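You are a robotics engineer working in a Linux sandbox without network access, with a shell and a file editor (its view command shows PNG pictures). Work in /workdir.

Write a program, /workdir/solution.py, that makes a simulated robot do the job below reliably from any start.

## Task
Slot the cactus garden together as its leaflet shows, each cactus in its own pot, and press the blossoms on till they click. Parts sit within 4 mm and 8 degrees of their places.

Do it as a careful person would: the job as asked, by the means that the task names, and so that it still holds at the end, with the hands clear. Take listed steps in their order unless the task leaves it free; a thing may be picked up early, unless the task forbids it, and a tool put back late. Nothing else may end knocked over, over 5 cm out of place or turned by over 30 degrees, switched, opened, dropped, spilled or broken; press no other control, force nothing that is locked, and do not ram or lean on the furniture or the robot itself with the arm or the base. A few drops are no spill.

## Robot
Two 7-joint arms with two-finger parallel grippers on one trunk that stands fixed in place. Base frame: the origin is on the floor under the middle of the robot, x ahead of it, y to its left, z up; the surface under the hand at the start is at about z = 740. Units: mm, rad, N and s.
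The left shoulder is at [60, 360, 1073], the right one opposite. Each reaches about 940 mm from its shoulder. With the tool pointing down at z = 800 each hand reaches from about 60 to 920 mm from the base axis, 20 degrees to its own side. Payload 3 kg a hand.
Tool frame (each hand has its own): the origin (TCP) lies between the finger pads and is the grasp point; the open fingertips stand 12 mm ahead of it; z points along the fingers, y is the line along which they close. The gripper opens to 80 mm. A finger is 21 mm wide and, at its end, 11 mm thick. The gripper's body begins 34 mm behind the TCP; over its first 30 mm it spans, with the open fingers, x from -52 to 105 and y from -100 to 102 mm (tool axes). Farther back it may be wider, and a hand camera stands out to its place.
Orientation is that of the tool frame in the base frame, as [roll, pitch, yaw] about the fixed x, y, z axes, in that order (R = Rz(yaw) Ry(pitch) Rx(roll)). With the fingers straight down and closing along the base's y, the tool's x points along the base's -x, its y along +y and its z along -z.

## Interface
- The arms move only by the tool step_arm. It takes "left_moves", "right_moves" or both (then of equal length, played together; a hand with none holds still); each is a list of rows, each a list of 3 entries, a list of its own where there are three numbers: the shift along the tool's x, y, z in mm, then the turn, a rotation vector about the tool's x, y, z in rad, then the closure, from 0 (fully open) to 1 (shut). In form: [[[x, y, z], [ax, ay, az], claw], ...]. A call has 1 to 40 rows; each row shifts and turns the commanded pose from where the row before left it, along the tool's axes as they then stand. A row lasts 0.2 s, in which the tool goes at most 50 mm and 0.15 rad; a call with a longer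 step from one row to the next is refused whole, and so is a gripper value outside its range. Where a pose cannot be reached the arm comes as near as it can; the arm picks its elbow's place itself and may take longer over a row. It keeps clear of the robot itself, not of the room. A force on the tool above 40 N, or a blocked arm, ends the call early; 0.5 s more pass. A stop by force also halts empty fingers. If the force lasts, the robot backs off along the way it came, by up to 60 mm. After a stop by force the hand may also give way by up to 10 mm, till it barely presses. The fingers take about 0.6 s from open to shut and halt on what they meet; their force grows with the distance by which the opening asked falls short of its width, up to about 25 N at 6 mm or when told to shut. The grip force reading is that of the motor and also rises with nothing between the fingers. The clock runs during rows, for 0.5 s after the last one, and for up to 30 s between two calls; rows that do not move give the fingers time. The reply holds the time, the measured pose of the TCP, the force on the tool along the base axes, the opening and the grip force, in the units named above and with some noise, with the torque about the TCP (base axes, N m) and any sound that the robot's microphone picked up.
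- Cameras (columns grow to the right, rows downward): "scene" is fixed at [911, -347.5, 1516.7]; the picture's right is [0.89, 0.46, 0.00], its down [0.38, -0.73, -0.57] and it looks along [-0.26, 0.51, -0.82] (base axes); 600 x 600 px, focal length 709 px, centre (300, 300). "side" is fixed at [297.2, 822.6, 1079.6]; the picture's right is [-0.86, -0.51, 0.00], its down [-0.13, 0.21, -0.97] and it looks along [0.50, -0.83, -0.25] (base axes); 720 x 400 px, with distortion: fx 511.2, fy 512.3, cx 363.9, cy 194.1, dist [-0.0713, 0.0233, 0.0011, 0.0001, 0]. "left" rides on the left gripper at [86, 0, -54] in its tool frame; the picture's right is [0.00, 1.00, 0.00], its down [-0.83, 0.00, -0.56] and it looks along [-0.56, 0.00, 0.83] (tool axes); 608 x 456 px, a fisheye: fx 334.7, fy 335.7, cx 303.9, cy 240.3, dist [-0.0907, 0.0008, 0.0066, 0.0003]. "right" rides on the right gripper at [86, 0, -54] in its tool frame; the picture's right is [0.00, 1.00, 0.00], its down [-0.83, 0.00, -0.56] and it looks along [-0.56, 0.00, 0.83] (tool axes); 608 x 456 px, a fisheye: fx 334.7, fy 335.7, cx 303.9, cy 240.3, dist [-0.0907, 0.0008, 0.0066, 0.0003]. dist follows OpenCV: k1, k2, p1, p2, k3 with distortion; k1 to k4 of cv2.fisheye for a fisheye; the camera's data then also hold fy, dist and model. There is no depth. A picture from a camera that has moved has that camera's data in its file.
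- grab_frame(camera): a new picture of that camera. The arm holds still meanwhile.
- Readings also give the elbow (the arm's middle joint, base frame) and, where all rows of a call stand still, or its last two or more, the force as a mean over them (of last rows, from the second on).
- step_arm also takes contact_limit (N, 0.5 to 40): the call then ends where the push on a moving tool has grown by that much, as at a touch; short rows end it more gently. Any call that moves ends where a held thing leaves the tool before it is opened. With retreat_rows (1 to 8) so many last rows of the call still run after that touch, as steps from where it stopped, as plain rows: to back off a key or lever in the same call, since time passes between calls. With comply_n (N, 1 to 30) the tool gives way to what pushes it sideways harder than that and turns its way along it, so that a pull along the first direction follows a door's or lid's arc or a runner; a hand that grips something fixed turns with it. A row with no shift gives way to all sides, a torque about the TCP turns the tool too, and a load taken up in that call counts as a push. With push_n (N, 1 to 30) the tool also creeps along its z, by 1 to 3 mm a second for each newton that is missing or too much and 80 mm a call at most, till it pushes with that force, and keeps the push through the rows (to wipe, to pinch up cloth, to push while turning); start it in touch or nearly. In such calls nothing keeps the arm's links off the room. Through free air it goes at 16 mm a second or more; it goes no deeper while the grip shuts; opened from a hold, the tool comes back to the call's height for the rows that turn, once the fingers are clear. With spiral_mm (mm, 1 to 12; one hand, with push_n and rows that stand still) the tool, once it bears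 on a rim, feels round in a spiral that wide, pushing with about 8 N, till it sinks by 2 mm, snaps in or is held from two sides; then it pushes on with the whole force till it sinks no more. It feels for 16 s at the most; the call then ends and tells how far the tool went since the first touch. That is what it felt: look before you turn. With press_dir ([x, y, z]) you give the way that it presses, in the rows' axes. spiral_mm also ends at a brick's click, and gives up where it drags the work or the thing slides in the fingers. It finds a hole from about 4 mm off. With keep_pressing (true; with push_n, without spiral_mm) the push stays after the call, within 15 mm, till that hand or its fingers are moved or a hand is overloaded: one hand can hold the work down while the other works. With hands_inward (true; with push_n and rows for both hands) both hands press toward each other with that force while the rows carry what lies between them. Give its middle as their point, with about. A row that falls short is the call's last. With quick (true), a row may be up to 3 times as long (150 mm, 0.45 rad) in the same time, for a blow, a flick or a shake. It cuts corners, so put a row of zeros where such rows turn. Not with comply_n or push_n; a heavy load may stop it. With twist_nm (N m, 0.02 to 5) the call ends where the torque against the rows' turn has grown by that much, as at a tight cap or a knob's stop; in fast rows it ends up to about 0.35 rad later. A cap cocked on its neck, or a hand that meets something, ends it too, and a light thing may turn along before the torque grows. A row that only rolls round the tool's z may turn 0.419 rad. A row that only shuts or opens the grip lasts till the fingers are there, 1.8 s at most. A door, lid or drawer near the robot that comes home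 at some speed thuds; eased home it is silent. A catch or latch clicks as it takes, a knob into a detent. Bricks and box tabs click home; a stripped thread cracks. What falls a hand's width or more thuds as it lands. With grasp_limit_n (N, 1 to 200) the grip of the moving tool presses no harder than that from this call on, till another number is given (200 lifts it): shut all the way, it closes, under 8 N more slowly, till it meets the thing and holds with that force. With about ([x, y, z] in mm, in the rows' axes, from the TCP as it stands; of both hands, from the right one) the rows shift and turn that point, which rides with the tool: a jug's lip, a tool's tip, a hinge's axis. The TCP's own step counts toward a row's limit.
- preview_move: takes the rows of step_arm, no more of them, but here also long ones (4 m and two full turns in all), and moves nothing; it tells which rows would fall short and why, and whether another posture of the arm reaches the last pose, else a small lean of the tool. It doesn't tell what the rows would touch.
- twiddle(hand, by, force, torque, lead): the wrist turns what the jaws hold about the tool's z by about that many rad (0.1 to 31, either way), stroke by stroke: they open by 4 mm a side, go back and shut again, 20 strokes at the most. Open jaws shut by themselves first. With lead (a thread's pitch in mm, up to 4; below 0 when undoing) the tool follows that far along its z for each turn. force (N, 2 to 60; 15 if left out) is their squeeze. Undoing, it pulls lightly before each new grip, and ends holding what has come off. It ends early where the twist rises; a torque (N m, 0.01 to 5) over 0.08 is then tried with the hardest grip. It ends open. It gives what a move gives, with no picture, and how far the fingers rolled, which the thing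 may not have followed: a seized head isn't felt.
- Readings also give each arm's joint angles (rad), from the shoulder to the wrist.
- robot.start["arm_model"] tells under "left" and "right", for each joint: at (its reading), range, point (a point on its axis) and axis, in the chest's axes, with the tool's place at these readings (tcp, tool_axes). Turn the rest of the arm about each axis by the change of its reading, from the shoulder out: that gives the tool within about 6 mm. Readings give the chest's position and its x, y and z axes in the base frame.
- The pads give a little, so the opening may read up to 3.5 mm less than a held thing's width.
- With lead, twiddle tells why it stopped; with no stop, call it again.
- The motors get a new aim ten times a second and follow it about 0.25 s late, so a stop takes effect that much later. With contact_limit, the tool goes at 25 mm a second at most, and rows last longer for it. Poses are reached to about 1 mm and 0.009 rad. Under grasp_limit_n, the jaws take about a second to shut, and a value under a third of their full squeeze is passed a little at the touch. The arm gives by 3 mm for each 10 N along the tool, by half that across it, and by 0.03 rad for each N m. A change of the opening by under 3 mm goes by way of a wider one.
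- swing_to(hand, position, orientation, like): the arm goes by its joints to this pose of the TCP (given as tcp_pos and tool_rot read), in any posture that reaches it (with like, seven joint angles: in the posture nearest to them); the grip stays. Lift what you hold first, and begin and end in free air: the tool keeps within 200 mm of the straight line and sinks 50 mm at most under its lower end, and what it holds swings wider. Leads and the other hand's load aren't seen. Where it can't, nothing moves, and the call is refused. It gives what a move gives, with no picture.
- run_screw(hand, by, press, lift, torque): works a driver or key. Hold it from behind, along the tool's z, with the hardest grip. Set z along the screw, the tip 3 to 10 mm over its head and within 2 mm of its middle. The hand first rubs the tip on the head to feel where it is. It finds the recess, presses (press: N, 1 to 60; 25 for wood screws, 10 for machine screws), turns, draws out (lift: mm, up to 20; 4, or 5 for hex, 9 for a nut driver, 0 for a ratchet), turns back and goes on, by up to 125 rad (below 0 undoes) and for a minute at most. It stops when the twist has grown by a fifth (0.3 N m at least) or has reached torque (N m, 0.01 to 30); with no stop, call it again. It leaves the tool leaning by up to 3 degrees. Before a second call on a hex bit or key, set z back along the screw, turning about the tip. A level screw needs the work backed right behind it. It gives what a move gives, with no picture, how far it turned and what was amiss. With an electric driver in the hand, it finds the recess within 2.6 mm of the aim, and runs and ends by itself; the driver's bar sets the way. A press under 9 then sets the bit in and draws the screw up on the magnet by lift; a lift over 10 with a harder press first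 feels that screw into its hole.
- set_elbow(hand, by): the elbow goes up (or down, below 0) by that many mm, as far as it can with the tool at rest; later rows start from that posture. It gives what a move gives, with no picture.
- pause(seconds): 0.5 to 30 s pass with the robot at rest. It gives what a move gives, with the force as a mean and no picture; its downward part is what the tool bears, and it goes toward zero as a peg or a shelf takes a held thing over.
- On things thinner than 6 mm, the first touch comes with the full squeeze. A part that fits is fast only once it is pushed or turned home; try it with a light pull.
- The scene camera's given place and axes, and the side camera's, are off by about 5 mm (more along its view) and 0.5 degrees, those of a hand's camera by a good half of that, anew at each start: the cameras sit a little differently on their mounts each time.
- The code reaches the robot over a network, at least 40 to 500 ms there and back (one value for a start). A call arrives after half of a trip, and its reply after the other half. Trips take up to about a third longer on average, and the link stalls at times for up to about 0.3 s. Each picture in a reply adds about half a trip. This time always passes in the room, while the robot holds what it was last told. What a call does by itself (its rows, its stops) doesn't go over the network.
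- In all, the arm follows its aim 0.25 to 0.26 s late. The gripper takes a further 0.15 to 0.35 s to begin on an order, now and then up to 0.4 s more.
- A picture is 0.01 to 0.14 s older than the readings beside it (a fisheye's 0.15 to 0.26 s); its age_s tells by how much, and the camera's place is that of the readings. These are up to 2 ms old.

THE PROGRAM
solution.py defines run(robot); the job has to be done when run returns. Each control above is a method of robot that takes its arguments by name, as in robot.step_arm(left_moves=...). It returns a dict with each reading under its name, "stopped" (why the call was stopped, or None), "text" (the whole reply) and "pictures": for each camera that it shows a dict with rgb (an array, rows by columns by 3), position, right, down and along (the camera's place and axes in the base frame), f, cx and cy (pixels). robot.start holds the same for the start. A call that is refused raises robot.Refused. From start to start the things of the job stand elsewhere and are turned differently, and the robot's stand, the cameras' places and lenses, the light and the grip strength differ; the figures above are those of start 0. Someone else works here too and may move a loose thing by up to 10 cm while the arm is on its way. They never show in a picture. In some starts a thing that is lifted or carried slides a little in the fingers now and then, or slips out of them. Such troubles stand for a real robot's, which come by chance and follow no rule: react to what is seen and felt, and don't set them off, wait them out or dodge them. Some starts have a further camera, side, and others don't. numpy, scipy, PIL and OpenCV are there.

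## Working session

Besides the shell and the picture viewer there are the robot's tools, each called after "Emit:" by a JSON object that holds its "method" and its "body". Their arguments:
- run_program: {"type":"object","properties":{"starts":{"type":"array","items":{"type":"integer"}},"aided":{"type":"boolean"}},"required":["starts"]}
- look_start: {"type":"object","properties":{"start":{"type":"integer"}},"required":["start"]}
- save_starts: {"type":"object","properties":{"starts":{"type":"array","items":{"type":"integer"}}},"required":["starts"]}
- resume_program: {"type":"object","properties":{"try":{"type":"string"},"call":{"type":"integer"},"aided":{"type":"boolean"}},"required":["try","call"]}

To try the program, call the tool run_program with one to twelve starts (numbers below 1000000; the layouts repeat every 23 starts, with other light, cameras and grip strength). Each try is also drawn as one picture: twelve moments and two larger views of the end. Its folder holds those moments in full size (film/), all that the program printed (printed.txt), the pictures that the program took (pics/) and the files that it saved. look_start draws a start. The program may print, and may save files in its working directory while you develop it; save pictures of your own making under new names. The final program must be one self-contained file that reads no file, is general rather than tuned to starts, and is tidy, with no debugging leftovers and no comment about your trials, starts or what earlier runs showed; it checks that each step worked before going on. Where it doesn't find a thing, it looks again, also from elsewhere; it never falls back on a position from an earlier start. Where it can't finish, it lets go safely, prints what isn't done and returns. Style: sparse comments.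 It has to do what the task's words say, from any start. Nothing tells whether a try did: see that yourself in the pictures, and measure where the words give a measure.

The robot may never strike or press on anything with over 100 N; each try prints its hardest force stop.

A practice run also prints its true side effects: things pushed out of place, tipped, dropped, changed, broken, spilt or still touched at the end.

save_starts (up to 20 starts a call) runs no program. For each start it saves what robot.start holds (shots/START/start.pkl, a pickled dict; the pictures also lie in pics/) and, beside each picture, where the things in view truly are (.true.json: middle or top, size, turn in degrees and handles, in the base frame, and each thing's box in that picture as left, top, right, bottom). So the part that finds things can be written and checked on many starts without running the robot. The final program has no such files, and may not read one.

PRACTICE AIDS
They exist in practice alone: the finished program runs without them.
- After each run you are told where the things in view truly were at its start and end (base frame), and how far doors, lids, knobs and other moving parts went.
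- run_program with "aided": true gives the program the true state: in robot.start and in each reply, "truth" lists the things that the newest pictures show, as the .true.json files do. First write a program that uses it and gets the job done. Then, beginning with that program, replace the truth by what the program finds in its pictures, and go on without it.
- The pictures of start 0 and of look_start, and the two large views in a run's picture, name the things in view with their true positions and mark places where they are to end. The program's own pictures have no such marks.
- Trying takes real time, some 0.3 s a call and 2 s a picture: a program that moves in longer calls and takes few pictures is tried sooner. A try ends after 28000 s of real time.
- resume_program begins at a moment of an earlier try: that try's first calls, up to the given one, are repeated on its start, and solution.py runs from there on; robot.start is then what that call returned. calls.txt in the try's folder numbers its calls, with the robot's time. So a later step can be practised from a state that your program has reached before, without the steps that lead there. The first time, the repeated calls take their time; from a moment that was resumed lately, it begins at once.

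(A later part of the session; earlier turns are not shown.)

```bash
cd /workdir && cat src/c_vision.py
```

```text
# ---------------------------------------------------------------- finding things in pictures


def spread(mm, degrees):
    return np.r_[np.ones(3) * mm, np.radians(np.ones(3) * degrees)]


class Link:
    """An uncertain pose: the estimate, and the prior's mean and deviation along its own axes."""

    def __init__(self, pose, sigma):
        self.set(pose, sigma)

    def set(self, pose, sigma=None):
        self.pose, self.mean = pose.copy(), pose.copy()
        if sigma is not None:
            self.sigma = sigma


def compose(chain):
    T = np.eye(4)
    for link in chain:
        T = T @ link.pose
    return T


class Thing:
    def __init__(self, name, shape, pose=None):
        self.name, self.shape, self.carrier = name, shape, None
        self.origin = self.aim = None  # where it was picked up, and where it's being taken
        self.missing = self.strayed = self.clicked = False
        self.link = Link(np.eye(4) if pose is None else pose, spread(3, 3))

    @property
    def chain(self):
        return (self.carrier.chain if self.carrier else []) + [self.link]

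    @property
    def pose(self):
        return compose(self.chain)

    def put(self, pose, sigma=None, carrier=None):
        """Sets the pose in the room; from now on the thing rides on the carrier, a hand or a thing."""
        self.carrier = carrier
        self.link.set(inv(compose(carrier.chain)) @ pose if carrier else pose, sigma)


def ancestors(thing):
    return [thing] + (ancestors(thing.carrier) if isinstance(thing.carrier, Thing) else [])


def white_point(rgb):
    """Chroma and brightness of the grey things that fill most of a picture."""
    pixels = rgb[::3, ::3].reshape(-1, 3).astype(float)
    pixels = pixels[(pixels.min(1) > 50) & (pixels.max(1) < 245)]
    logs = np.log(pixels + 4)
    chroma, centre = logs[:, (0, 2)] - logs[:, 1:2], np.zeros(2)
    for radius in np.repeat([0.25, 0.15, 0.1, 0.07, 0.05], 4):
        near = np.linalg.norm(chroma - centre, axis=1) < radius
        centre = chroma[near].mean(0)
    return centre, np.median(pixels[near].mean(1))


class Picture:
    def __init__(self, data, chain, white, hands):
        self.chain, self.hands, self.data = chain, hands, data
        self.rgb = cv2.GaussianBlur(data["rgb"].astype(np.float32), (0, 0), 0.6)
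        logs = np.log(self.rgb + 4)
        self.chroma = logs[..., (0, 2)] - logs[..., 1:2] - white[0].astype(np.float32)
        self.light = np.log((self.rgb.max(2) + self.rgb.mean(2) + 2) / (2 * np.float32(white[1])))
        self.maps = {}

    @property
    def pose(self):
        return compose(self.chain)

    def without(self, things):
        """A copy in which the things have lost their colour."""
        blank = copy.copy(self)
        blank.chroma, blank.maps = self.chroma.copy(), {}
        for thing in things:
            uv, seen = self.project(act(inv(self.pose) @ thing.pose, thing.shape.hull))
            if seen.any():
                cv2.fillConvexPoly(blank.chroma, cv2.convexHull(uv[seen].astype(np.int32)), (0, 0))
        return blank

    def likeness(self, colour):
        """How much each pixel is like the colour, from 0 to 255."""
        if colour not in self.maps:
            red, blue, dim, bright = list(COLOURS.values())[colour]
            centre = np.float32([red, blue])
            size = np.linalg.norm(centre)
            off = self.chroma - centre
            along = off @ unit(centre)
            across = (off ** 2).sum(2) - along ** 2
            along = np.where(along > 0, along / (0.06 + 0.5 * size), along / (0.05 + 0.25 * size))
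            beyond = np.maximum(0, np.maximum(np.log(dim) - self.light, self.light - np.log(bright)))
            cost = along ** 2 + across / (0.05 + 0.13 * size) ** 2 + (beyond / 0.15) ** 2
            self.maps[colour] = np.rint(255 * np.exp(-cost / 2)).astype(np.uint8)
        return self.maps[colour]

    def project(self, points):
        """Pixels of points in the camera's frame, and which of them are in the picture."""
        d, (k1, k2, k3, k4) = self.data, map(float, self.data["dist"])
        r = np.hypot(points[..., 0], points[..., 1]) + 1e-9
        angle = np.arctan2(r, points[..., 2])
        a = np.minimum(angle, 1.4) ** 2
        scale = angle * (1 + a * (k1 + a * (k2 + a * (k3 + a * k4)))) / r
        u, v = points[..., 0] * scale * d["f"] + d["cx"], points[..., 1] * scale * d["fy"] + d["cy"]
        rows, columns = self.light.shape
        return np.stack([u, v], -1), (angle < 1.02) & (u > 4) & (v > 4) & (u < columns - 5) & (v < rows - 5)


def hidden(eye, points, hands, things, own=None):
    """Which world points lie behind a hand or one of the things, seen from the eye."""
    blocked = np.zeros(len(points), bool)
    solids = [(pose, boxes, None) for pose, boxes in hands]
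    for pose, boxes, thing in solids + [(t.pose, t.shape.boxes, t) for t in things]:
        flat = thing is not None and thing.shape.mask is not None
        if thing is not None and thing is own and not flat:
            continue
        back = inv(pose)
        start = act(back, points)
        rays = act(back, eye) - start + 1e-9
        margin = np.array([-1.5, 1.5] if thing is None else [0, 0])[:, None, None]
        cuts = (boxes[:, :, None] + margin - start) / rays
        near, far = cuts.min(1).max(-1), cuts.max(1).min(-1)
        near = np.maximum(near, 0.6 / np.linalg.norm(rays, axis=1))
        hit = ((near < far) & (far < 1)).any(0)
        if flat and hit.any():
            along = np.linspace(near[0, hit], far[0, hit], 12)[..., None]
            depth = thing.shape.covers(start[hit] + along * rays[hit])
            hit[hit] = (depth > (0.5 if thing is own else -0.7)).any(0)
        blocked |= hit
    return blocked


def sample(image, uv):
    uv = uv.astype(np.float32)
    return cv2.remap(image, uv[..., 0], uv[..., 1], cv2.INTER_LINEAR, borderMode=cv2.BORDER_REPLICATE)


def colour_match(pictures, shape, poses, most=200):
    """How well the pictures show the shape's colours, for each of many poses."""
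    total, count = np.zeros(len(poses)), np.zeros(len(poses))
    stride = len(shape.skin) // most + 1
    skin = shape.skin[np.random.default_rng(0).permutation(len(shape.skin))[::stride]].astype(np.float32)
    for picture in pictures:
        local = (inv(picture.pose) @ poses).astype(np.float32)
        turned = local[:, :3, :3].transpose(0, 2, 1)
        points = skin[:, :3] @ turned + local[:, None, :3, 3]
        towards = unit((turned @ -local[:, :3, 3:])[..., 0])
        uv, seen = picture.project(points)
        weight = seen * np.clip(3 * towards @ skin[:, 3:6].T - 0.3, 0, 1) * skin[:, 7] * stride
        for colour in np.unique(skin[:, 6]):
            of = skin[:, 6] == colour
            total += (sample(picture.likeness(int(colour)), uv[:, of]) * weight[:, of]).sum(1) / 255
        count += weight.clip(0).sum(1)
    return total / (count + 0.3)


def brighter(pictures, inside, outside, poses):
    """How much brighter the inside points look than their partners, for each of many poses."""
    total, count = np.zeros(len(poses)), np.zeros(len(poses))
    for picture in pictures:
        local = inv(picture.pose) @ poses
        (a, seen), (b, _) = (picture.project(points @ local[:, :3, :3].transpose(0, 2, 1) + local[:, None, :3, 3])
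                             for points in (inside, outside))
        total += (seen * np.clip(sample(picture.light, a) - sample(picture.light, b), -0.3, 0.3)).sum(1)
        count += seen.sum(1)
    return total / (count + len(inside) / 2) / 0.3


def taken(things, shape, poses):
    """For each of many poses, whether the shape's middle would lie in one of the things."""
    inside, middles = np.zeros(len(poses), bool), poses[:, :3] @ (0, 0, shape.height / 2, 1)
    for thing in things:
        local, boxes = act(inv(thing.pose), middles)[:, None], thing.shape.boxes
        inside |= ((local > boxes[:, 0] - (4, 4, 0)) & (local < boxes[:, 1] + (4, 4, 0))).all(2).any(1)
    return inside


def scattered(centre, extent):
    """Random places and headings round the centre."""
    count = int(np.clip(np.prod(extent) / 3, 3000, 24000))
    places = np.random.default_rng(0).uniform(-1, 1, (count, 3)) * (*extent, np.pi)
    T = np.tile(np.eye(4), (count, 1, 1))
    T[:, :3, :3] = Rotation.from_euler("z", places[:, 2:]).as_matrix()
    T[:, :2, 3] = places[:, :2]
    return centre @ T


def tumbled(shape, poses):
    """The poses, some of them leaning, set down where they are or on something low that stands there."""
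    rng, poses, count = np.random.default_rng(1), poses.copy(), len(poses)
    lean = rng.normal(0, 0.3, (count, 3)) * (rng.random((count, 1)) < 0.4)
    poses[:, :3, :3] = Rotation.from_rotvec(lean).as_matrix() @ poses[:, :3, :3]
    corners = np.vstack([lattice(*box.T) for box in shape.boxes])
    poses[:, 2, 3] += rng.choice((0, 0, 0, 16, 22, 38), count) - (poses[:, 2, :3] @ corners.T).min(1)
    return poses


def search(pictures, shape, poses, others, keep, tilting):
    """Leads many poses to the few free ones at which the shape best matches the colours."""
    rng, middle = np.random.default_rng(0), shift(z=shape.height / 2)
    score = colour_match(pictures, shape, poses, 30)
    for count, brood, mm, rad in ((6 * keep, 60, 9, 0.3), (3 * keep, 60, 4, 0.12), (2 * keep, 60, 2, 0.05), (keep, 1, 0, 0)):
        chosen, score, poses = [], score - taken(others, shape, poses), poses @ middle
        marks = np.c_[poses[:, :3, 3], poses[:, :3, 2] * 30 * tilting]
        for i in np.argsort(-score)[:2000]:
            if len(chosen) < count and (np.linalg.norm(marks[chosen] - marks[i], axis=1) > 22).all():
                chosen.append(i)
        poses = np.repeat(poses[chosen], brood, 0)
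        noise = rng.normal(size=(len(poses), 6)) * (mm, mm, tilting * mm / 2, tilting * rad / 2, tilting * rad / 2, rad)
        noise[::brood] = 0
        poses[:, :3, 3] += noise[:, :3]
        poses[:, :3, :3] = Rotation.from_rotvec(noise[:, 3:]).as_matrix() @ poses[:, :3, :3]
        poses = poses @ inv(middle)
        score = colour_match(pictures, shape, poses)
    return list(zip(poses, score))


class Sighting:
    """A thing's predicted edges in one picture, and the picture's edges beside each of them."""

    def __init__(self, picture, thing, scene, reach):
        self.picture, self.thing = picture, thing
        edges = thing.shape.edges
        camera = picture.pose
        local = inv(camera) @ thing.pose
        points = act(local, edges[:, :3])
        facing = -(edges[:, 6:12].reshape(-1, 2, 3) @ local[:3, :3].T * unit(points)[:, None]).sum(-1)
        uv, seen = picture.project(points)
        slope = np.stack([picture.project(points + 0.01 * e)[0] - uv for e in np.eye(3)], -1) / 0.01
        tangent = np.einsum("nij,nj->ni", slope, edges[:, 3:6] @ local[:3, :3].T)
        length = np.linalg.norm(tangent, axis=1)
        hole = edges[:, 13] == COLOUR["hole"]
        outline = (facing.max(1) > 0) & (facing.min(1) < 0)
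        seen &= np.where(edges[:, 14], outline, np.where(hole, facing[:, 0], facing.max(1)) > 0.08) & (length > 0.4)
        seen[seen] = ~hidden(camera[:3, 3], act(camera, points[seen]), picture.hands, scene, thing)
        self.count = seen.sum()
        if not self.count:
            return
        self.edges, self.uv, facing, hole = edges[seen], uv[seen], facing[seen], hole[seen]
        tangent = unit(tangent[seen])
        self.normal = tangent[:, ::-1] * (1, -1)
        self.points = act(camera, points[seen])
        self.gradient = np.einsum("ni,nij->nj", self.normal, slope[seen]) @ camera[:3, :3].T
        self.weight = np.minimum(1, length[seen] * thing.shape.step / 4)

        offsets = np.arange(-reach - 2, reach + 2.1, 0.5)
        line = self.uv[:, None] + offsets[:, None] * self.normal[:, None]
        profile = sum(sample(picture.rgb, line + k * tangent[:, None]) for k in (-1, 0, 1)) / 3
        change = profile[:, 4:-2] - profile[:, 2:-4]
        strength = np.linalg.norm(change, axis=2)
        before, here, after = strength[:, :-2], strength[:, 1:-1], strength[:, 2:]
        contrast = here / (profile[:, 4:-4].mean(2) + 25)
        self.offsets = offsets[4:-4]
        self.found = self.offsets + 0.25 * (after - before) / np.maximum(2 * here - before - after, 1e-6)
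        cue, cues = np.zeros(here.shape), np.zeros((self.count, 1))
        for side, part in ((0, slice(7, -1)), (1, slice(1, -7))):
            for colour in np.unique(self.edges[:, 12 + side]).astype(int):
                of = (self.edges[:, 12 + side] == colour) & (facing[:, side] > 0.15)
                if colour < COLOUR["hole"] and of.any():
                    cue[of] += sample(picture.likeness(colour), line[of][:, part]) / 255
                    cues[of] += 1
        cue = np.where(cues > 0, cue / np.maximum(cues, 1), 0.5)
        darker = np.where(hole[:, None] & (change[:, 1:-1].sum(2) < 0), 0.05, 1)
        peak = (here >= before) & (here > after)
        self.merit = peak * contrast ** 2 / (contrast ** 2 + 0.07 ** 2) * (0.25 + 0.75 * cue) * darker

    def jacobian(self, link):
        J = np.zeros((self.count, 6))
        for sign, chain in ((1, self.thing.chain), (-1, self.picture.chain)):
            if link in chain:
                frame = compose(chain[:chain.index(link) + 1])
                g = self.gradient @ frame[:3, :3]
                J += sign * np.c_[g, np.cross(act(inv(frame), self.points), g)]
        return J

    def match(self, expected, tolerance):
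        value = self.merit * np.exp(-0.5 * np.minimum(((self.found - expected[:, None]) / tolerance) ** 2, 60))
        best = np.arange(self.count), value.argmax(1)
        return np.where(value[best] > 0, self.found[best], expected), value[best]


def sightings(pictures, things, scene, reach):
    found = [Sighting(p, t, scene, reach) for p in pictures for t in things]
    return [s for s in found if s.count >= 4]


def align(pictures, things, scene, link, sigma, reach=14):
    """Coarse search for one link's pose, within about twice sigma."""
    seen = sightings(pictures, things, scene, reach)
    if not seen:
        return
    J = np.vstack([s.jacobian(link) for s in seen])
    merit = np.vstack([s.merit * s.weight[:, None] for s in seen]).astype(np.float32)
    keep = slice(None, None, len(J) // 500 + 1)
    J, merit = J[keep], merit[keep]
    rng = np.random.default_rng(0)
    tries = rng.normal(size=(3000, 6)) * sigma
    tries[0] = 0
    for blur, stride in ((3.5, 0.3), (2.5, 0.15), (2.0, 0.07), (1.5, 0.0)):
        kernel = np.exp(-0.5 * (np.arange(-8, 9) / blur) ** 2)
        padded = np.pad(merit, ((0, 0), (9, 9)))
        table = np.max([np.roll(padded, k - 8, 1) * w for k, w in enumerate(kernel)], 0)
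        cells = np.rint((tries @ J.T + reach) * 2 + 9).clip(0, table.shape[1] - 1).astype(int)
        score = table[np.arange(len(J)), cells].mean(1) - 0.002 * ((tries / sigma) ** 2).sum(1)
        best = tries[np.argsort(-score)[:30]]
        tries = np.vstack([best, np.repeat(best, 40, 0) + rng.normal(size=(1200, 6)) * sigma * stride])
    link.pose = link.pose @ twist(best[0])


def refine(pictures, things, scene, links, reaches=(5, 3, 2)):
    """Least-squares fit of the links to the pictures' edges."""
    sigma = np.concatenate([link.sigma for link in links])
    for reach in reaches:
        seen = sightings(pictures, things, scene, reach)
        rows = [np.hstack([s.jacobian(link) for link in links]) for s in seen]
        prior = np.concatenate([between(link.pose, link.mean) for link in links])
        step = np.zeros(len(prior))
        for tolerance in np.geomspace(reach / 2, max(0.7, reach / 4), 4):
            stiffness = 1 / (sigma ** 2 + (prior - step) ** 2 / 4)  # a prior that's far off counts less
            H, b = np.diag(stiffness), stiffness * prior
            for s, J in zip(seen, rows):
                found, value = s.match(J @ step, tolerance)
                weighted = J.T * (s.weight * value)
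                H += weighted @ J
                b = b + weighted @ found
            step = np.linalg.solve(H, b)
        for link, d in zip(links, step.reshape(-1, 6)):
            link.pose = link.pose @ twist(d)


def agreement(pictures, things, scene, unseen=0.0):
    """The share of the things' visible edges that the pictures bear out."""
    seen = sightings(pictures, things, scene, 2)
    borne_out = sum(s.weight @ s.match(np.zeros(s.count), 1.0)[1] for s in seen)
    return (borne_out + 5 * unseen) / (sum(s.weight.sum() for s in seen) + 5)


def colour_shown(pictures, thing, scene):
    """How much of the thing's own colour the pictures show where it would be in view."""
    skin, shown = thing.shape.skin, 0
    skin = skin[(skin[:, 7] > 0) & (skin[:, 6] == COLOUR.get(thing.shape.colour))]
    points, normals = act(thing.pose, skin[:, :3]), skin[:, 3:6] @ thing.pose[:3, :3].T
    for picture in pictures if len(skin) else ():
        eye = picture.pose[:3, 3]
        uv, seen = picture.project(act(inv(picture.pose), points))
        facing = np.sqrt((unit(eye - points) * normals).sum(1).clip(0))
        seen &= ~hidden(eye, points, picture.hands, scene, thing)
        shown += (seen * facing * (sample(picture.likeness(int(skin[0, 6])), uv[None]) / 255 - 0.15)).mean()
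    return max(shown, 0)


def line_up(pictures, things, scene, link, wide, leaps=()):
    """Fits the link near its prior and, if that fits clearly better, after a leap or up to twice wide from there."""
    pose, mean, results = link.pose, link.mean, []
    for leap in [None, np.eye(4), *leaps]:
        link.pose, link.mean = pose, mean
        if leap is not None:
            link.pose = leap @ pose
            align(pictures, things, scene, link, wide, 30)
            link.set(link.pose)
        align(pictures, things, scene, link, link.sigma * 0.7)
        refine(pictures, things, scene, [link], (4, 2))
        colour = np.sqrt(0.02 + sum(colour_shown(pictures, thing, scene) for thing in things))
        results.append((agreement(pictures, things, scene) * colour * (0.8 if results else 1), link.pose, link.mean))
    best = max(results, key=lambda r: r[0])
    if best is not results[0]: log("  wide", things[0].name, np.array([r[0] for r in results]) / results[0][0], between(pose, best[1]) * DEG)
    _, link.pose, link.mean = best
```

```bash
cd /workdir && cat src/d_arm.py
```

```text
# ---------------------------------------------------------------- the arms

DOWN = turn("y", 180)
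UPPER_ARM, FOREARM, HAND = np.array([(82.5, 0, 316), (-82.5, 0, 384), (-88, 0, 207)])
SPARE = 10.0  # how much wider than a part the fingers open
FLAT_HELD = np.r_[2, 0.3, 2, np.radians([0.7, 2.5, 0.7])]
BULK_HELD = np.r_[2, 0.8, 2, np.radians([1.5, 2.5, 1.5])]


class Trouble(Exception):
    """Something went wrong that another attempt may mend."""


class Lost(Trouble):
    """Something went wrong for good."""


def raised(T, by):
    return shift(z=by) @ T


def camera_pose(data):
    T = shift(*data["position"])
    T[:3, :3] = Rotation.from_matrix(np.column_stack([data["right"], data["down"], data["along"]])).as_matrix()
    return T


def distance_to_boxes(points, boxes):
    if not len(points):
        return 100.0
    points = np.ascontiguousarray(points.T)
    outside = np.maximum(boxes[:, 0, :, None] - points, points - boxes[:, 1, :, None])
    deepest = outside.max(1).min()
    return deepest if deepest < 0 else np.sqrt((np.maximum(outside, 0) ** 2).sum(1).min())


def straight(A, B, step, turn_step=0.13):
    """Poses along the straight way from A to B."""
    d = between(A, B)
    n = int(max(np.linalg.norm(d[:3]) / step, np.linalg.norm(d[3:]) / turn_step)) + 1
    return [A @ twist(d * (i + 1) / n) for i in range(n)]


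def spin(axis, angles):
    """Rotation matrices about y (1) or z (2)."""
    R, i, j = np.zeros(np.shape(angles) + (3, 3)), (axis + 1) % 3, (axis + 2) % 3
    R[..., axis, axis], R[..., i, i], R[..., j, j] = 1, np.cos(angles), np.cos(angles)
    R[..., j, i], R[..., i, j] = np.sin(angles), -np.sin(angles)
    return R


class Joints:
    """An arm's kinematics. Angles count as in the left arm; times mirror they are this arm's readings."""

    def __init__(self, start, side):
        model = start["arm_model"][side]
        self.root = shift(*start["chest position"])
        self.root[:3, :3] = np.transpose(start["chest axes"])
        self.root = self.root @ shift(*model["point"][0])
        self.mirror = np.ones(7) if side == "left" else np.array([-1, 1, -1, 1, -1, 1, -1])
        self.limits, self.known = np.sort(np.transpose(model["range"]) * self.mirror, 0), {}
        self.limits[0, 3] = 0.65  # the arm is nearly straight there

    def frames(self, q):
        """The elbow, the wrist and the tool's pose."""
        R = self.root[:3, :3] @ spin(2, -q[0]) @ spin(1, q[1]) @ spin(2, -q[2])
        elbow = self.root[:3, 3] + R @ UPPER_ARM
        R = R @ spin(1, q[3])
        wrist = elbow + R @ FOREARM
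        R = R @ spin(2, -q[4]) @ spin(1, q[5])
        T = shift(*wrist + R @ HAND)
        T[:3, :3] = R @ spin(2, -q[6])
        return elbow, wrist, T

    def margin(self, q):
        return np.degrees(np.minimum(q - self.limits[0], self.limits[1] - q).min(-1))

    def solutions(self, T):
        """Joint angles that give the pose, for many angles of the last joint."""
        q7 = np.tile(np.linspace(*self.limits[:, 6], 200), 2)
        R = T[:3, :3] @ spin(2, q7)
        reach = T[:3, 3] @ R - HAND
        a, b = np.linalg.norm(UPPER_ARM), np.linalg.norm(FOREARM)
        with np.errstate(invalid="ignore"):
            q4 = np.arccos(((reach ** 2).sum(1) - a * a - b * b) / (2 * a * b)) + np.arccos(UPPER_ARM @ FOREARM / a / b)
            span = UPPER_ARM @ spin(1, q4) + FOREARM
            q5 = np.arcsin(reach[:, 1] / span[:, 0])
        q5[200:] = np.copysign(np.pi, q5[200:]) - q5[200:]
        q6 = np.arctan2(span[:, 0] * np.cos(q5), span[:, 2]) - np.arctan2(reach[:, 0], reach[:, 2])
        R = R @ spin(1, -q6) @ spin(2, q5) @ spin(1, -q4)
        side = -np.sign(R[:, 2, 0])
        q1, q3 = -np.arctan2(side * R[:, 1, 2], side * R[:, 0, 2]), np.arctan(R[:, 2, 1] / R[:, 2, 0])
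        return np.c_[q1, side * np.arccos(R[:, 2, 2].clip(-1, 1)), q3, q4, q5, q6, q7]

    def posture(self, T):
        """The angles for the pose with the elbow high and the joints far from their stops, or None."""
        key = T.round(2).tobytes()
            q = self.solutions(inv(self.root) @ T)
            q = q[(self.margin(q) > 2) & (np.abs(q[:, 2]) < 1.2)]
            cost = q[:, 2] ** 2 + (q[:, 4] / 2) ** 2 + 10 / np.minimum(self.margin(q), 30)
            self.known[key] = q[cost.argmin()] if len(q) else None

    def spheres(self, q):
        """Centres and radii that enclose the arm from the elbow on."""
        elbow, wrist, T = self.frames(q)
        hand = np.array([(0, y, -85, 58) for y in (-60, -20, 20, 60)] + [(0, 80, -55, 42), (0, -80, -55, 42)] + [
            (90, 0, -66, 32), (0, 45, -12, 30), (0, -45, -12, 30), (0, 0, -135, 62), (0, 0, -210, 75)])
        return np.vstack([np.c_[act(T, hand[:, :3]), hand[:, 3]], np.c_[np.linspace(wrist, elbow, 7), np.full(7, 75)]])


class Arm:
    def __init__(self, robot, side):
        self.robot, self.side, self.sign = robot, side, 1 if side == "left" else -1
        self.reply, self.joints = robot.start, Joints(robot.start, side)
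        self.shoulder = self.joints.root[:3, 3]
        self.opening, self.held, self.slip = self.width, None, Link(np.eye(4), spread(1, 1))
        self.shunned = []  # poses at which something went wrong
        self.arrive(self.reading)
        first = robot.start["pictures"][side]
        self.mount = Link(inv(self.pose) @ camera_pose(first), spread(3, 0.5))
        self.white = white_point(first["rgb"])

    @property
    def pose(self):
        return self.link.pose

    @property
    def chain(self):
        return [self.link, self.slip]

    @property
    def reading(self):
        T = shift(*self.reply[self.side + "_tcp_pos"])
        T[:3, :3] = Rotation.from_euler("xyz", self.reply[self.side + "_tool_rot"]).as_matrix()
        return T

    @property
    def angles(self):
        return self.joints.mirror * self.reply[self.side + "_joint angles"]

    @property
    def width(self):
        return self.reply[self.side + "_gripper_width"]

    @property
    def force(self):
        return np.array(self.reply[self.side + "_force"])

    @property
    def boxes(self):
        """What of the hand blocks a camera's sight; the bracket doesn't."""
        return hand_boxes(self.width)[:-1]

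    def arrive(self, pose):
        self.link = Link(pose, spread(0.5, 0.15))

    def slack(self, T):
        """Degrees left to the nearest stop of a joint, or 0 out of reach."""
        q = self.joints.posture(T)
        return 0 if q is None else self.joints.margin(q)

    def spheres(self, T=None, q=None):
        """Spheres round the arm and what it holds, as it stands or with the hand at T."""
        q = self.angles if T is None else self.joints.posture(T) if q is None else q
        if not self.held:
            return self.joints.spheres(q)
        load = act((self.pose if T is None else T) @ inv(self.pose) @ self.held.pose, self.held.shape.hull[::10])
        return np.vstack([self.joints.spheres(q), np.c_[load, np.zeros(len(load))]])

    def rows(self, poses):
        closure = float(np.clip(1 - self.opening / 80, 0, 1))
        steps = [between(A, B) for A, B in zip([self.pose] + poses, poses)]
        return {self.side + "_moves": [[d[:3].tolist(), d[3:].tolist(), closure] for d in steps]}

    def reaches(self, poses):
        return "fall short" not in self.robot.preview_move(**self.rows(poses))["text"]

    def run(self, poses, **options):
        """Plays the poses as rows. Returns whether the hand got to the last one."""
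        for first in range(0, len(poses), 40):
            batch, start = poses[first:first + 40], self.pose
            self.reply = self.robot.step_arm(**self.rows(batch), **options)
            if self.reply["stopped"] or "out of reach" in self.reply["text"]:
                on_line = "on the row's line" in (self.reply["stopped"] or "")
                way = [T for A, B in zip([start] + batch, batch) for T in straight(A, B, 0.3)]
                nearest = min(way, key=lambda T: np.linalg.norm((T - self.reading)[:3, 3]))
                self.arrive(nearest if on_line else self.reading)
                self.check_hold()
                return False
            self.settle(batch[-1], gap(start, batch[-1])[0])
            self.check_hold()
        return True

    def check_hold(self):
        """Notes a click of the held part; raises Trouble if the fingers have lost it."""
        part = self.held
        if not part:
            return
        part.clicked |= "snap" in self.reply["text"] or "click" in self.reply["text"]
        if self.width < 0.6 * part.shape.size.min():
            self.held, part.missing, part.strayed = None, True, True
            part.put(part.pose)
            raise Trouble("the %s has slipped out of the hand" % part.name)

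    def settle(self, target, distance):
        """After a short move the commanded pose is more exact than the reading."""
        off, angle = gap(target, self.reading)
        trust = 0.3 * min(1, distance / 80) if off < 4 and angle < 1.2 else 0.6
        self.arrive(target @ twist(trust * between(target, self.reading)))

    def move(self, target, step=30, **options):
        pause = [] if "contact_limit" in options else [target] * 2
        return self.run(straight(self.pose, target, step) + pause, **options)

    def swing(self, target):
        """Goes there by the joints. Returns False if the robot won't."""
        try:
            self.reply = self.robot.swing_to(
                hand=self.side, position=target[:3, 3].tolist(),
                orientation=Rotation.from_matrix(target[:3, :3]).as_euler("xyz").tolist(),
                like=(self.joints.posture(target) * self.joints.mirror).tolist())
        except self.robot.Refused as e:
            log("refused", str(e)[:60], self.side, target[:3, 3], self.pose[:3, 3], *DEBUG_APART(self, target))
            return False
        if self.reply["stopped"]:
            self.arrive(self.reading)
            self.check_hold()
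            raise Trouble("the %s hand was stopped on its way: %s" % (self.side, self.reply["stopped"]))
        self.settle(target, 100)
        self.check_hold()
        if np.abs(self.angles - self.joints.posture(target)).max() > 0.2 or gap(target, self.reading)[0] > 3.5: log("SWING", self.angles - self.joints.posture(target), gap(target, self.reading))
        return True

    def glide(self, target):
        """Goes there in rows along the way that the joints would take. Returns whether it could."""
        a, b = self.angles, self.joints.posture(target)
        stops = [self.pose] + [self.joints.frames(q)[2] for q in np.linspace(a, b, 7)[1:-1]] + [target]
        poses = [T for A, B in zip(stops, stops[1:]) for T in straight(A, B, 40)]
        log("glide", len(poses), target[:3, 3], self.pose[:3, 3])
        return len(poses) <= 40 and self.reaches(poses) and self.run(poses + [target] * 2)

    def grip(self, opening):
        self.opening = opening
        self.run([self.pose])

    def close_on(self, part, width):
        """Shuts the fingers; opens them again and returns False unless they stop on the part."""
        self.grip(0)
        log(" width", self.width, width, self.force)
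        least = min(width, part.shape.size[0]) if part.shape.guise else width
        gripped = least - 3.7 < self.width < width + 3
        if not gripped:
            self.grip(min(width + SPARE, 80))
        return gripped

    def hold(self, part, pose):
        self.held, self.slip = part, Link(np.eye(4), FLAT_HELD if self.width < 8 else BULK_HELD)
        part.put(pose, carrier=self)
```

```bash
cd /workdir && cat src/e_cell.py src/f_survey.py
```

```text
# ---------------------------------------------------------------- the workplace

TABLE = 740.0
STANDING = np.r_[6, 6, 0.4, np.radians([0.3, 0.3, 6])]
LEANING = np.r_[6, 6, 0.6, np.radians([0.5, 3, 6])]
AT_REST = np.r_[2.5, 2.5, 0.4, np.radians([0.2, 0.2, 2])]
PLAY = np.r_[0.8, 0.8, 0.3, np.radians([0.5, 1.5, 1.5])]
BLOCKS = {"pegged rack": (170, 116, 22), "broad rack": (210, 80, 22), "fence block": (36, 230, 16)}
RACKS = {"fence": "fence block", "broad": "broad rack", "sign": "broad rack", "pegged": "pegged rack", "blossom": "pegged rack"}
CACTI = {"round": "blue", "tall": "orange", "paddle": "cream"}


class Space:
    """Distances from the things on the table."""

    def __init__(self, things, table):
        self.points, self.table, self.cells = np.vstack([act(t.pose, t.shape.hull) for t in things]), table, {}

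    def room(self, T, boxes, most=30):
        low, high = boxes[:, 0].min(0) - most, boxes[:, 1].max(0) + most
        lowest = (boxes * T[2, :3]).min(1).sum(1).min() + T[2, 3]
        reach = T[:2, 3] + (np.sort(np.stack([low, high], -1) * T[:2, :3, None]).sum(1)).T
        key = (*np.floor(reach[0] / 40), *np.ceil(reach[1] / 40), np.floor((lowest - most) / 10))
        if key not in self.cells:
            inside = (self.points > np.r_[key[:2], key[4] / 4] * 40) & (self.points < np.r_[key[2:4], np.inf] * 40)
            self.cells[key] = self.points[inside.all(1)].T.copy()
        local = T[:3, :3].T @ (self.cells[key] - T[:3, 3:])
        near = local[:, ((local > low[:, None]) & (local < high[:, None])).all(0)]
        return min(distance_to_boxes(near.T, boxes), lowest - self.table, most)

    def hand_room(self, T, opening, most=30):
        return self.room(T, CORES, self.room(T, hand_boxes(opening), most) + BULGE) - BULGE


def apart(a, b):
    return (np.linalg.norm(a[:, None, :3] - b[:, :3], axis=2) - a[:, None, 3] - b[:, 3]).min()


class Cell:
    """Both arms and what is known of the things round them."""

    def __init__(self, robot):
        self.robot = robot
        self.arms = [Arm(robot, "left"), Arm(robot, "right")]
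        self.things, self.table, self.wall = {}, TABLE, shift(2000)
        self.blind = []  # camera places from which something was not to be seen

    @property
    def scene(self):
        return list(self.things.values())

    def other(self, arm):
        return self.arms[arm is self.arms[0]]

    def space(self, *without):
        return Space([t for t in self.scene if t not in without and t.carrier not in self.arms], self.table)

    def wall_room(self, spheres):
        """An arm's distance from the wall and, for its wrist and forearm, from the leaflets."""
        wrist = spheres[spheres[:, 3] > 70, :3]
        sheets = [distance_to_boxes(act(inv(t.pose), wrist), t.shape.boxes) - 55 for t in self.scene if t.name == "leaflet"]
        return min(sheets + [-(act(inv(self.wall), spheres[:, :3])[:, 0] + spheres[:, 3]).max()])

    def rests(self, arm, poses=()):
        """Places for the idle hand before its own shoulder; first those clear of the other hand at the poses."""
        other = self.other(arm)
        spheres = np.vstack([other.spheres()] + [other.spheres(T) for T in poses if other.slack(T)])
        places = [shift(*arm.shoulder) @ turn("z", angle * arm.sign) @ shift(out, 0, up) @ DOWN
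                  for out, up in ((370, -60), (290, -120), (400, 150)) for angle in (10, 0, -10, -20, -30, -40, -50)]
        places = [T for T in places if arm.slack(T)]
        return sorted(places, key=lambda T: -min(apart(arm.spheres(T), spheres), 1.5 * self.wall_room(arm.spheres(T)), 90))

    def picture(self, arm, data=None):
        data = data or self.robot.grab_frame(camera=arm.side)["pictures"][arm.side]
        return Picture(data, [arm.link, arm.mount], arm.white, [(a.pose, a.boxes) for a in self.arms])

    def view(self, arm, target, azimuth, elevation, distance):
        """The hand's pose whose camera looks at the target from that direction."""
        camera = (shift(*target) @ turn("z", azimuth) @ turn("y", 90 + elevation) @ turn("z", 90)
                  @ shift(z=-distance))
        return camera @ inv(arm.mount.pose)

    def route(self, arm, goal, caution):
        """Poses that lead to the goal clear of the things and the other arm, or None.

        With more caution (0 to 3), the way draws farther back towards the robot."""
        space, spheres = self.space(), self.other(arm).spheres()
        start, joints, checked = arm.pose, arm.joints, {}
        grip = inv(start) @ arm.held.pose if arm.held else None
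        error = start - joints.frames(arm.angles)[2]

        def margins(q, T):
            room, own = space.hand_room(T, arm.width), arm.spheres(T, q)
            if arm.held:
                room = min(room, space.room(raised(T @ grip, -10), arm.held.shape.boxes))
            return np.array([room, apart(own, spheres), self.wall_room(own)])

        def clear(A, B):
            a, b = arm.angles if A is start else joints.posture(A), joints.posture(B)
            if a is None or b is None:
                return False
            n = int(gap(A, B)[0] / 10 + np.abs(b - a).max() / 0.06) + 1
            for f in np.random.default_rng(0).permutation(n) / n + 1 / n:
                q = a + f * (b - a)
                T = joints.frames(q)[2] + (A is start) * (1 - f) * error
                eased = [least + 0.15 * np.linalg.norm(T[:2, 3] - place) for place, least in tight]
                if (T[2, 3] < min(A[2, 3], B[2, 3]) - 40 or np.linalg.norm((T - A - f * (B - A))[:3, 3]) > 170
                        or (margins(q, T) < np.min(eased + [(15, 20, 30)], 0)).any()):
                    return False
            return True

        def in_stages(A, B):
            """The straight way with two stops, at which the hand is turned as the joints would turn it."""
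            a, b = joints.posture(A), joints.posture(B)
            stops = [] if a is None or b is None else [(f, joints.frames(a + f * (b - a))[2]) for f in (1 / 3, 2 / 3)]
            return [A] + [shift(*(A + f * (B - A) - T)[:3, 3]) @ T for f, T in stops] + [B]

        def drawn(T, pull, rise):
            return shift(*unit((arm.shoulder - T[:3, 3]) * (1, 1, 0)) * pull) @ raised(T, max(0, rise))

        if not arm.slack(goal):
            return None
        tight = [(T[:2, 3], margins(q, T) - 2) for q, T in ((arm.angles, start), (joints.posture(goal), goal))]
        options, rest = [] if caution else [[]], self.rests(arm)[0]
        for pull, height in itertools.product((0, 80, 180)[caution:], range(820, 1120, 20)):
            if height > min(start[2, 3], goal[2, 3]) + 10:
                ends = [drawn(T, pull, height - T[2, 3]) for T in (start, goal)]
                options += [ends[1:], ends[:1]] * (not caution) + [ends] + [in_stages(*ends)] * (height > 1000)
        steps = (0, 60), (80, 60), (0, 0), (0, 130), (80, 130), (80, 220), (180, 220)
        options += [[drawn(start, *a), rest, drawn(goal, *b)] for a, b in itertools.product(steps, steps)]
        for option in options:
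            way = [start] + [T for T in option if min(max(gap(T, start)), max(gap(T, goal))) > 5] + [goal]
            keys = [np.r_[A, B].tobytes() for A, B in zip(way, way[1:])]
            if all(checked[k] if k in checked else checked.setdefault(k, clear(A, B))
                   for k, A, B in zip(keys, way, way[1:])):
                return way[1:]
        return None

    def travel(self, arm, goal, insist=True):
        """Takes the hand to the goal; if the robot won't swing there by any route, then row by row."""
        for caution in (0, 1, 2, 3) if insist else (0,):
            way = self.route(arm, goal, caution)
            if way is None and not caution:
                return False
            if way and all(arm.swing(T) for T in way):
                return True
        way = insist and self.route(arm, goal, 0)
        return bool(way) and all(arm.swing(T) or arm.glide(T) for T in way)

    def park(self, arm, poses=()):
        if not any(gap(arm.pose, T)[0] < 20 or self.travel(arm, T) for T in self.rests(arm, poses)[:5]):
            raise Trouble("the %s hand finds no way out" % arm.side)

    def look(self, arm, target, azimuth, elevation, distance):
        """A picture from about that direction, in a list that is empty if the arm can't get there."""
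        T = self.view(arm, target, azimuth, elevation, distance)
        for _ in range(20):
            if arm.slack(T) < 8:
                T = shift(*unit((arm.shoulder - T[:3, 3]) * (1, 1, 0)) * 12) @ T
        T = raised(T, max(0, self.table + 175 - T[2, 3]))
        usable = arm.slack(T) >= 8 and min(self.space().hand_room(T, arm.width), self.wall_room(arm.spheres(T))) > 25
        return [self.picture(arm)] if usable and self.travel(arm, T, insist=False) else []

    def overview(self, place, distance=320):
        """Pictures from a few sides, by the hands that are free."""
        pictures = []
        for arm in sorted(self.arms, key=lambda a: np.linalg.norm(a.shoulder - place)):
            if not arm.held and len(pictures) < 3:
                self.park(self.other(arm), [shift(*place + 150 * Z) @ DOWN])
                for azimuth, elevation in ((-60, 55), (0, 70), (45, 50)):
                    pictures += self.look(arm, place, heading(self.things["base"].pose) + azimuth * arm.sign, elevation, distance)
        return pictures

    def fit(self, pictures, things, mounts=False):
        links = [t.carrier.slip if t.carrier in self.arms else t.link for t in things]
        hands = [p.chain[0] for p in pictures] + [t.carrier.link for t in things if t.carrier in self.arms]
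        extra = list(dict.fromkeys(hands)) + [a.mount for a in self.arms if mounts]
        refine(pictures, things, self.scene, links + extra)

    def try_places(self, pictures, thing, places, sigma):
        """Fits the thing from each of the places, leaving it where it was; returns (quality, pose), the best first."""
        results, link, carrier = [], thing.link, thing.carrier
        scene = [t for t in self.scene if t is not thing] + [thing]
        for pose in places:
            thing.link, thing.carrier = Link(pose, sigma), None
            if thing.shape.size.max() > 150:
                align(pictures, [thing], scene, thing.link, sigma * (1.5, 1.5, 0.5, 0.1, 0.1, 0.4), 30)
            align(pictures, [thing], scene, thing.link, sigma * 0.5)
            refine(pictures, [thing], scene, [thing.link], (3, 2))
            colour = colour_match(pictures, thing.shape, thing.pose[None])[0]
            results.append((np.sqrt(max(colour, 0) * agreement(pictures, [thing], scene)), thing.pose))
        thing.link, thing.carrier = link, carrier
        return sorted(results, key=lambda r: -r[0])

    def seek(self, pictures, thing, guesses, sigma, tilting=False):
        """Searches the pictures for the thing, from sets of random poses; returns (quality, pose), the best first."""
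        shape, others = thing.shape, [t for t in self.scene if thing not in ancestors(t)]
        twins = [t for t in others if t.shape.colour == shape.colour]
        blanked = [picture.without(twins) for picture in pictures] if tilting else pictures
        hits = [hit for poses in guesses for hit in search(blanked, shape, poses, others, 4, tilting)]
        hits.sort(key=lambda hit: -hit[1])
        places = [T @ turn("z", angle) for T, score in hits[:8] for angle in {0, shape.guise}
                  if score > max(0.1, 0.6 * hits[0][1])]
        return [r for r in self.try_places(pictures, thing, places, sigma) if not taken(others, shape, r[1][None])]

    def find(self, pictures, thing, centre, extent, height=0, sigma=STANDING):
        """Searches for a thing that stands round the centre and enters it where it's found."""
        centre = shift(*centre[:2, 3], self.table + height) @ turn("z", heading(centre))
        results = self.seek(pictures, thing, [scattered(centre, extent)], sigma)
        if not results or results[0][0] < 0.4: log("find", thing.name, [round(float(r[0]), 2) for r in results], results[0][1][:3, 3] if results else None)
        if not results or results[0][0] < 0.25:
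            return False
        thing.put(results[0][1], sigma)
        self.things[thing.name] = thing
        return True


class Survey(Cell):
    # target (back, out), azimuth (outward), elevation, distance
    VIEWS = [((0, 40), -70, 55, 270), ((0, 0), -115, 62, 260), ((0, 40), 0, 78, 250),
             ((10, 110), -15, 38, 310), ((60, 200), 45, 58, 290), ((110, 270), 5, 72, 290),
             ((0, 120), 75, 45, 290)]

    def find_board(self):
        board = Thing("base", board_shape())
        pictures = [self.picture(a, self.robot.start["pictures"][a.side]) for a in self.arms]
        for attempt in range(4):
            if self.find(pictures, board, shift(650), (280, 550), 0, np.r_[8, 8, 3, STANDING[3:]]):
                break
            pictures = []
            for arm in self.arms:
                arm.move(shift(480 + 40 * attempt, arm.sign * (330 - 50 * attempt), 1100) @ DOWN)
                pictures.append(self.picture(arm))
        else:
            raise Trouble("the garden base is not to be seen")
        if board.pose[:2, 0] @ board.pose[:2, 3] < 0:
            board.link.set(board.pose @ turn("z", 180))
        self.find_leaflets(pictures, board)
        return board, pictures

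    def find_leaflets(self, pictures, board):
        """The garden's leaflet stands behind the base, in a row with another kit's and close to the wall."""
        along, up, lean = spaced(-200, 200, 16), spaced(20, 130, 8), turn("y", -60)
        edges = [np.vstack([lattice([d], along, [0]), lattice(up, [d - 210, 210 - d], [0])]) for d in (4, -5)]

        def best(centre, angles, backs, sides, neighbours=(0,), count=None):
            places = np.array([centre @ turn("z", a) @ shift(x, y) for a, x, y in lattice(angles, backs, sides)])
            scores = sum(brighter(pictures, edges[0][:count], edges[1][:count], places @ shift(y=y) @ lean)
                         for y in neighbours)
            return scores.max(), places[scores.argmax()]

        own = shift(*board.pose[:2, 3], self.table + 4) @ turn("z", heading(board.pose))
        own = best(own, spaced(-8, 8, 0.7), spaced(110, 190, 2), [0], count=len(along))[1]
        own = best(own, [0], [0], spaced(-200, 200, 3))[1]
        rows = {y: best(own, spaced(-3, 3, 0.3), spaced(-6, 6, 2), (-3, 0, 3), (0, y)) for y in (-640, 640)}
        side = max(rows, key=lambda y: rows[y][0])
        own = rows[side][1]
        score, other = best(own, [0], [0], side + spaced(-60, 60, 3))
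        log("leaflet", own[:3, 3], heading(own), other[:3, 3], score, [round(float(r[0]), 2) for r in rows.values()])
        self.wall = own @ shift(195)
        self.things["leaflet"] = Thing("leaflet", leaflet_shape(), own @ lean)
        self.things["other leaflet"] = Thing("leaflet", leaflet_shape(), other @ lean)
        self.things["other kit"] = Thing("other kit", neighbour_shape(), raised(other, -4))
        if score < 0.15:
            del self.things["other leaflet"], self.things["other kit"]

    def survey(self):
        (board, from_above), pictures = self.find_board(), []
        for arm in self.arms:
            self.park(self.other(arm))
            for (back, out), azimuth, elevation, distance in self.VIEWS:
                target = act(board.pose, np.array([back, out * arm.sign, 16]))
                pictures += self.look(arm, target, heading(board.pose) + azimuth * arm.sign, elevation, distance)
        self.calibrate(pictures, board)
        self.find_leaflets(from_above + pictures, board)
        self.find_kit(pictures)
        self.fit(pictures, [t for t in self.scene if len(t.shape.edges)], mounts=True)
        self.table = board.pose[2, 3]
        for arm in self.arms:
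            arm.mount.set(arm.mount.pose)
        for name, thing in self.things.items():
            rack = self.things.get(RACKS.get(name.split()[0])) if name not in BLOCKS else None
            thing.put(thing.pose, PLAY if rack else AT_REST, rack)
        return pictures

    def calibrate(self, pictures, board):
        """Finds how the cameras sit on the hands, from the base seen in many ways."""
        board.link.sigma = np.r_[10, 10, 2, np.radians([0.1, 0.1, 5])]
        board.link.set(shift(*board.pose[:2, 3], TABLE) @ turn("z", heading(board.pose)))
        for wide in (spread(6, 0.5), spread(2, 0.2)):
            for picture in pictures:
                hand = picture.chain[0]
                hand.pose = hand.mean
                align([picture], [board], self.scene, hand, wide, 30)
            self.fit(pictures, [board], mounts=True)
        self.table = board.pose[2, 3]
        turned = self.try_places(pictures, board, [board.pose, board.pose @ turn("z", 180)], STANDING)
        board.link.set(turned[0][1], STANDING)

    def find_kit(self, pictures):
        def locate(name, shape, centre, extent, height=0, sigma=STANDING):
            thing = Thing(name, shape)
            for side in (0, 0.6, -0.6, None):
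                if self.find(pictures, thing, centre, extent, height, sigma):
                    return thing.pose
                if side is not None:
                    pictures.extend(self.overview(act(centre, side * extent[1] * Y)))
            raise Lost("the %s is not to be found" % name)

        garden = self.things["base"].pose
        racks = {name: locate(name, block_shape(*size), garden, (190, 400)) for name, size in BLOCKS.items()}
        locate("fence", plate_shape("fence", "white", 10), racks["fence block"], (5, 5), 6, LEANING)
        for kind, cactus in itertools.product(("broad", "pegged"), CACTI):
            name = kind + " " + cactus
            locate(name, plate_shape(name, cactus, 24), racks[kind + " rack"], (110, 60), 4, LEANING)
        locate("sign", plate_shape("sign", "yellow", 10), racks["broad rack"], (110, 60), 12, LEANING)
        for i in range(3):
            locate("blossom %d" % i, blossom_shape(), racks["pegged rack"], (90, 70), 22)
        for colour in POCKETS:
            locate(colour + " pot", pot_shape(colour), garden @ shift(50), (220, 450))
```

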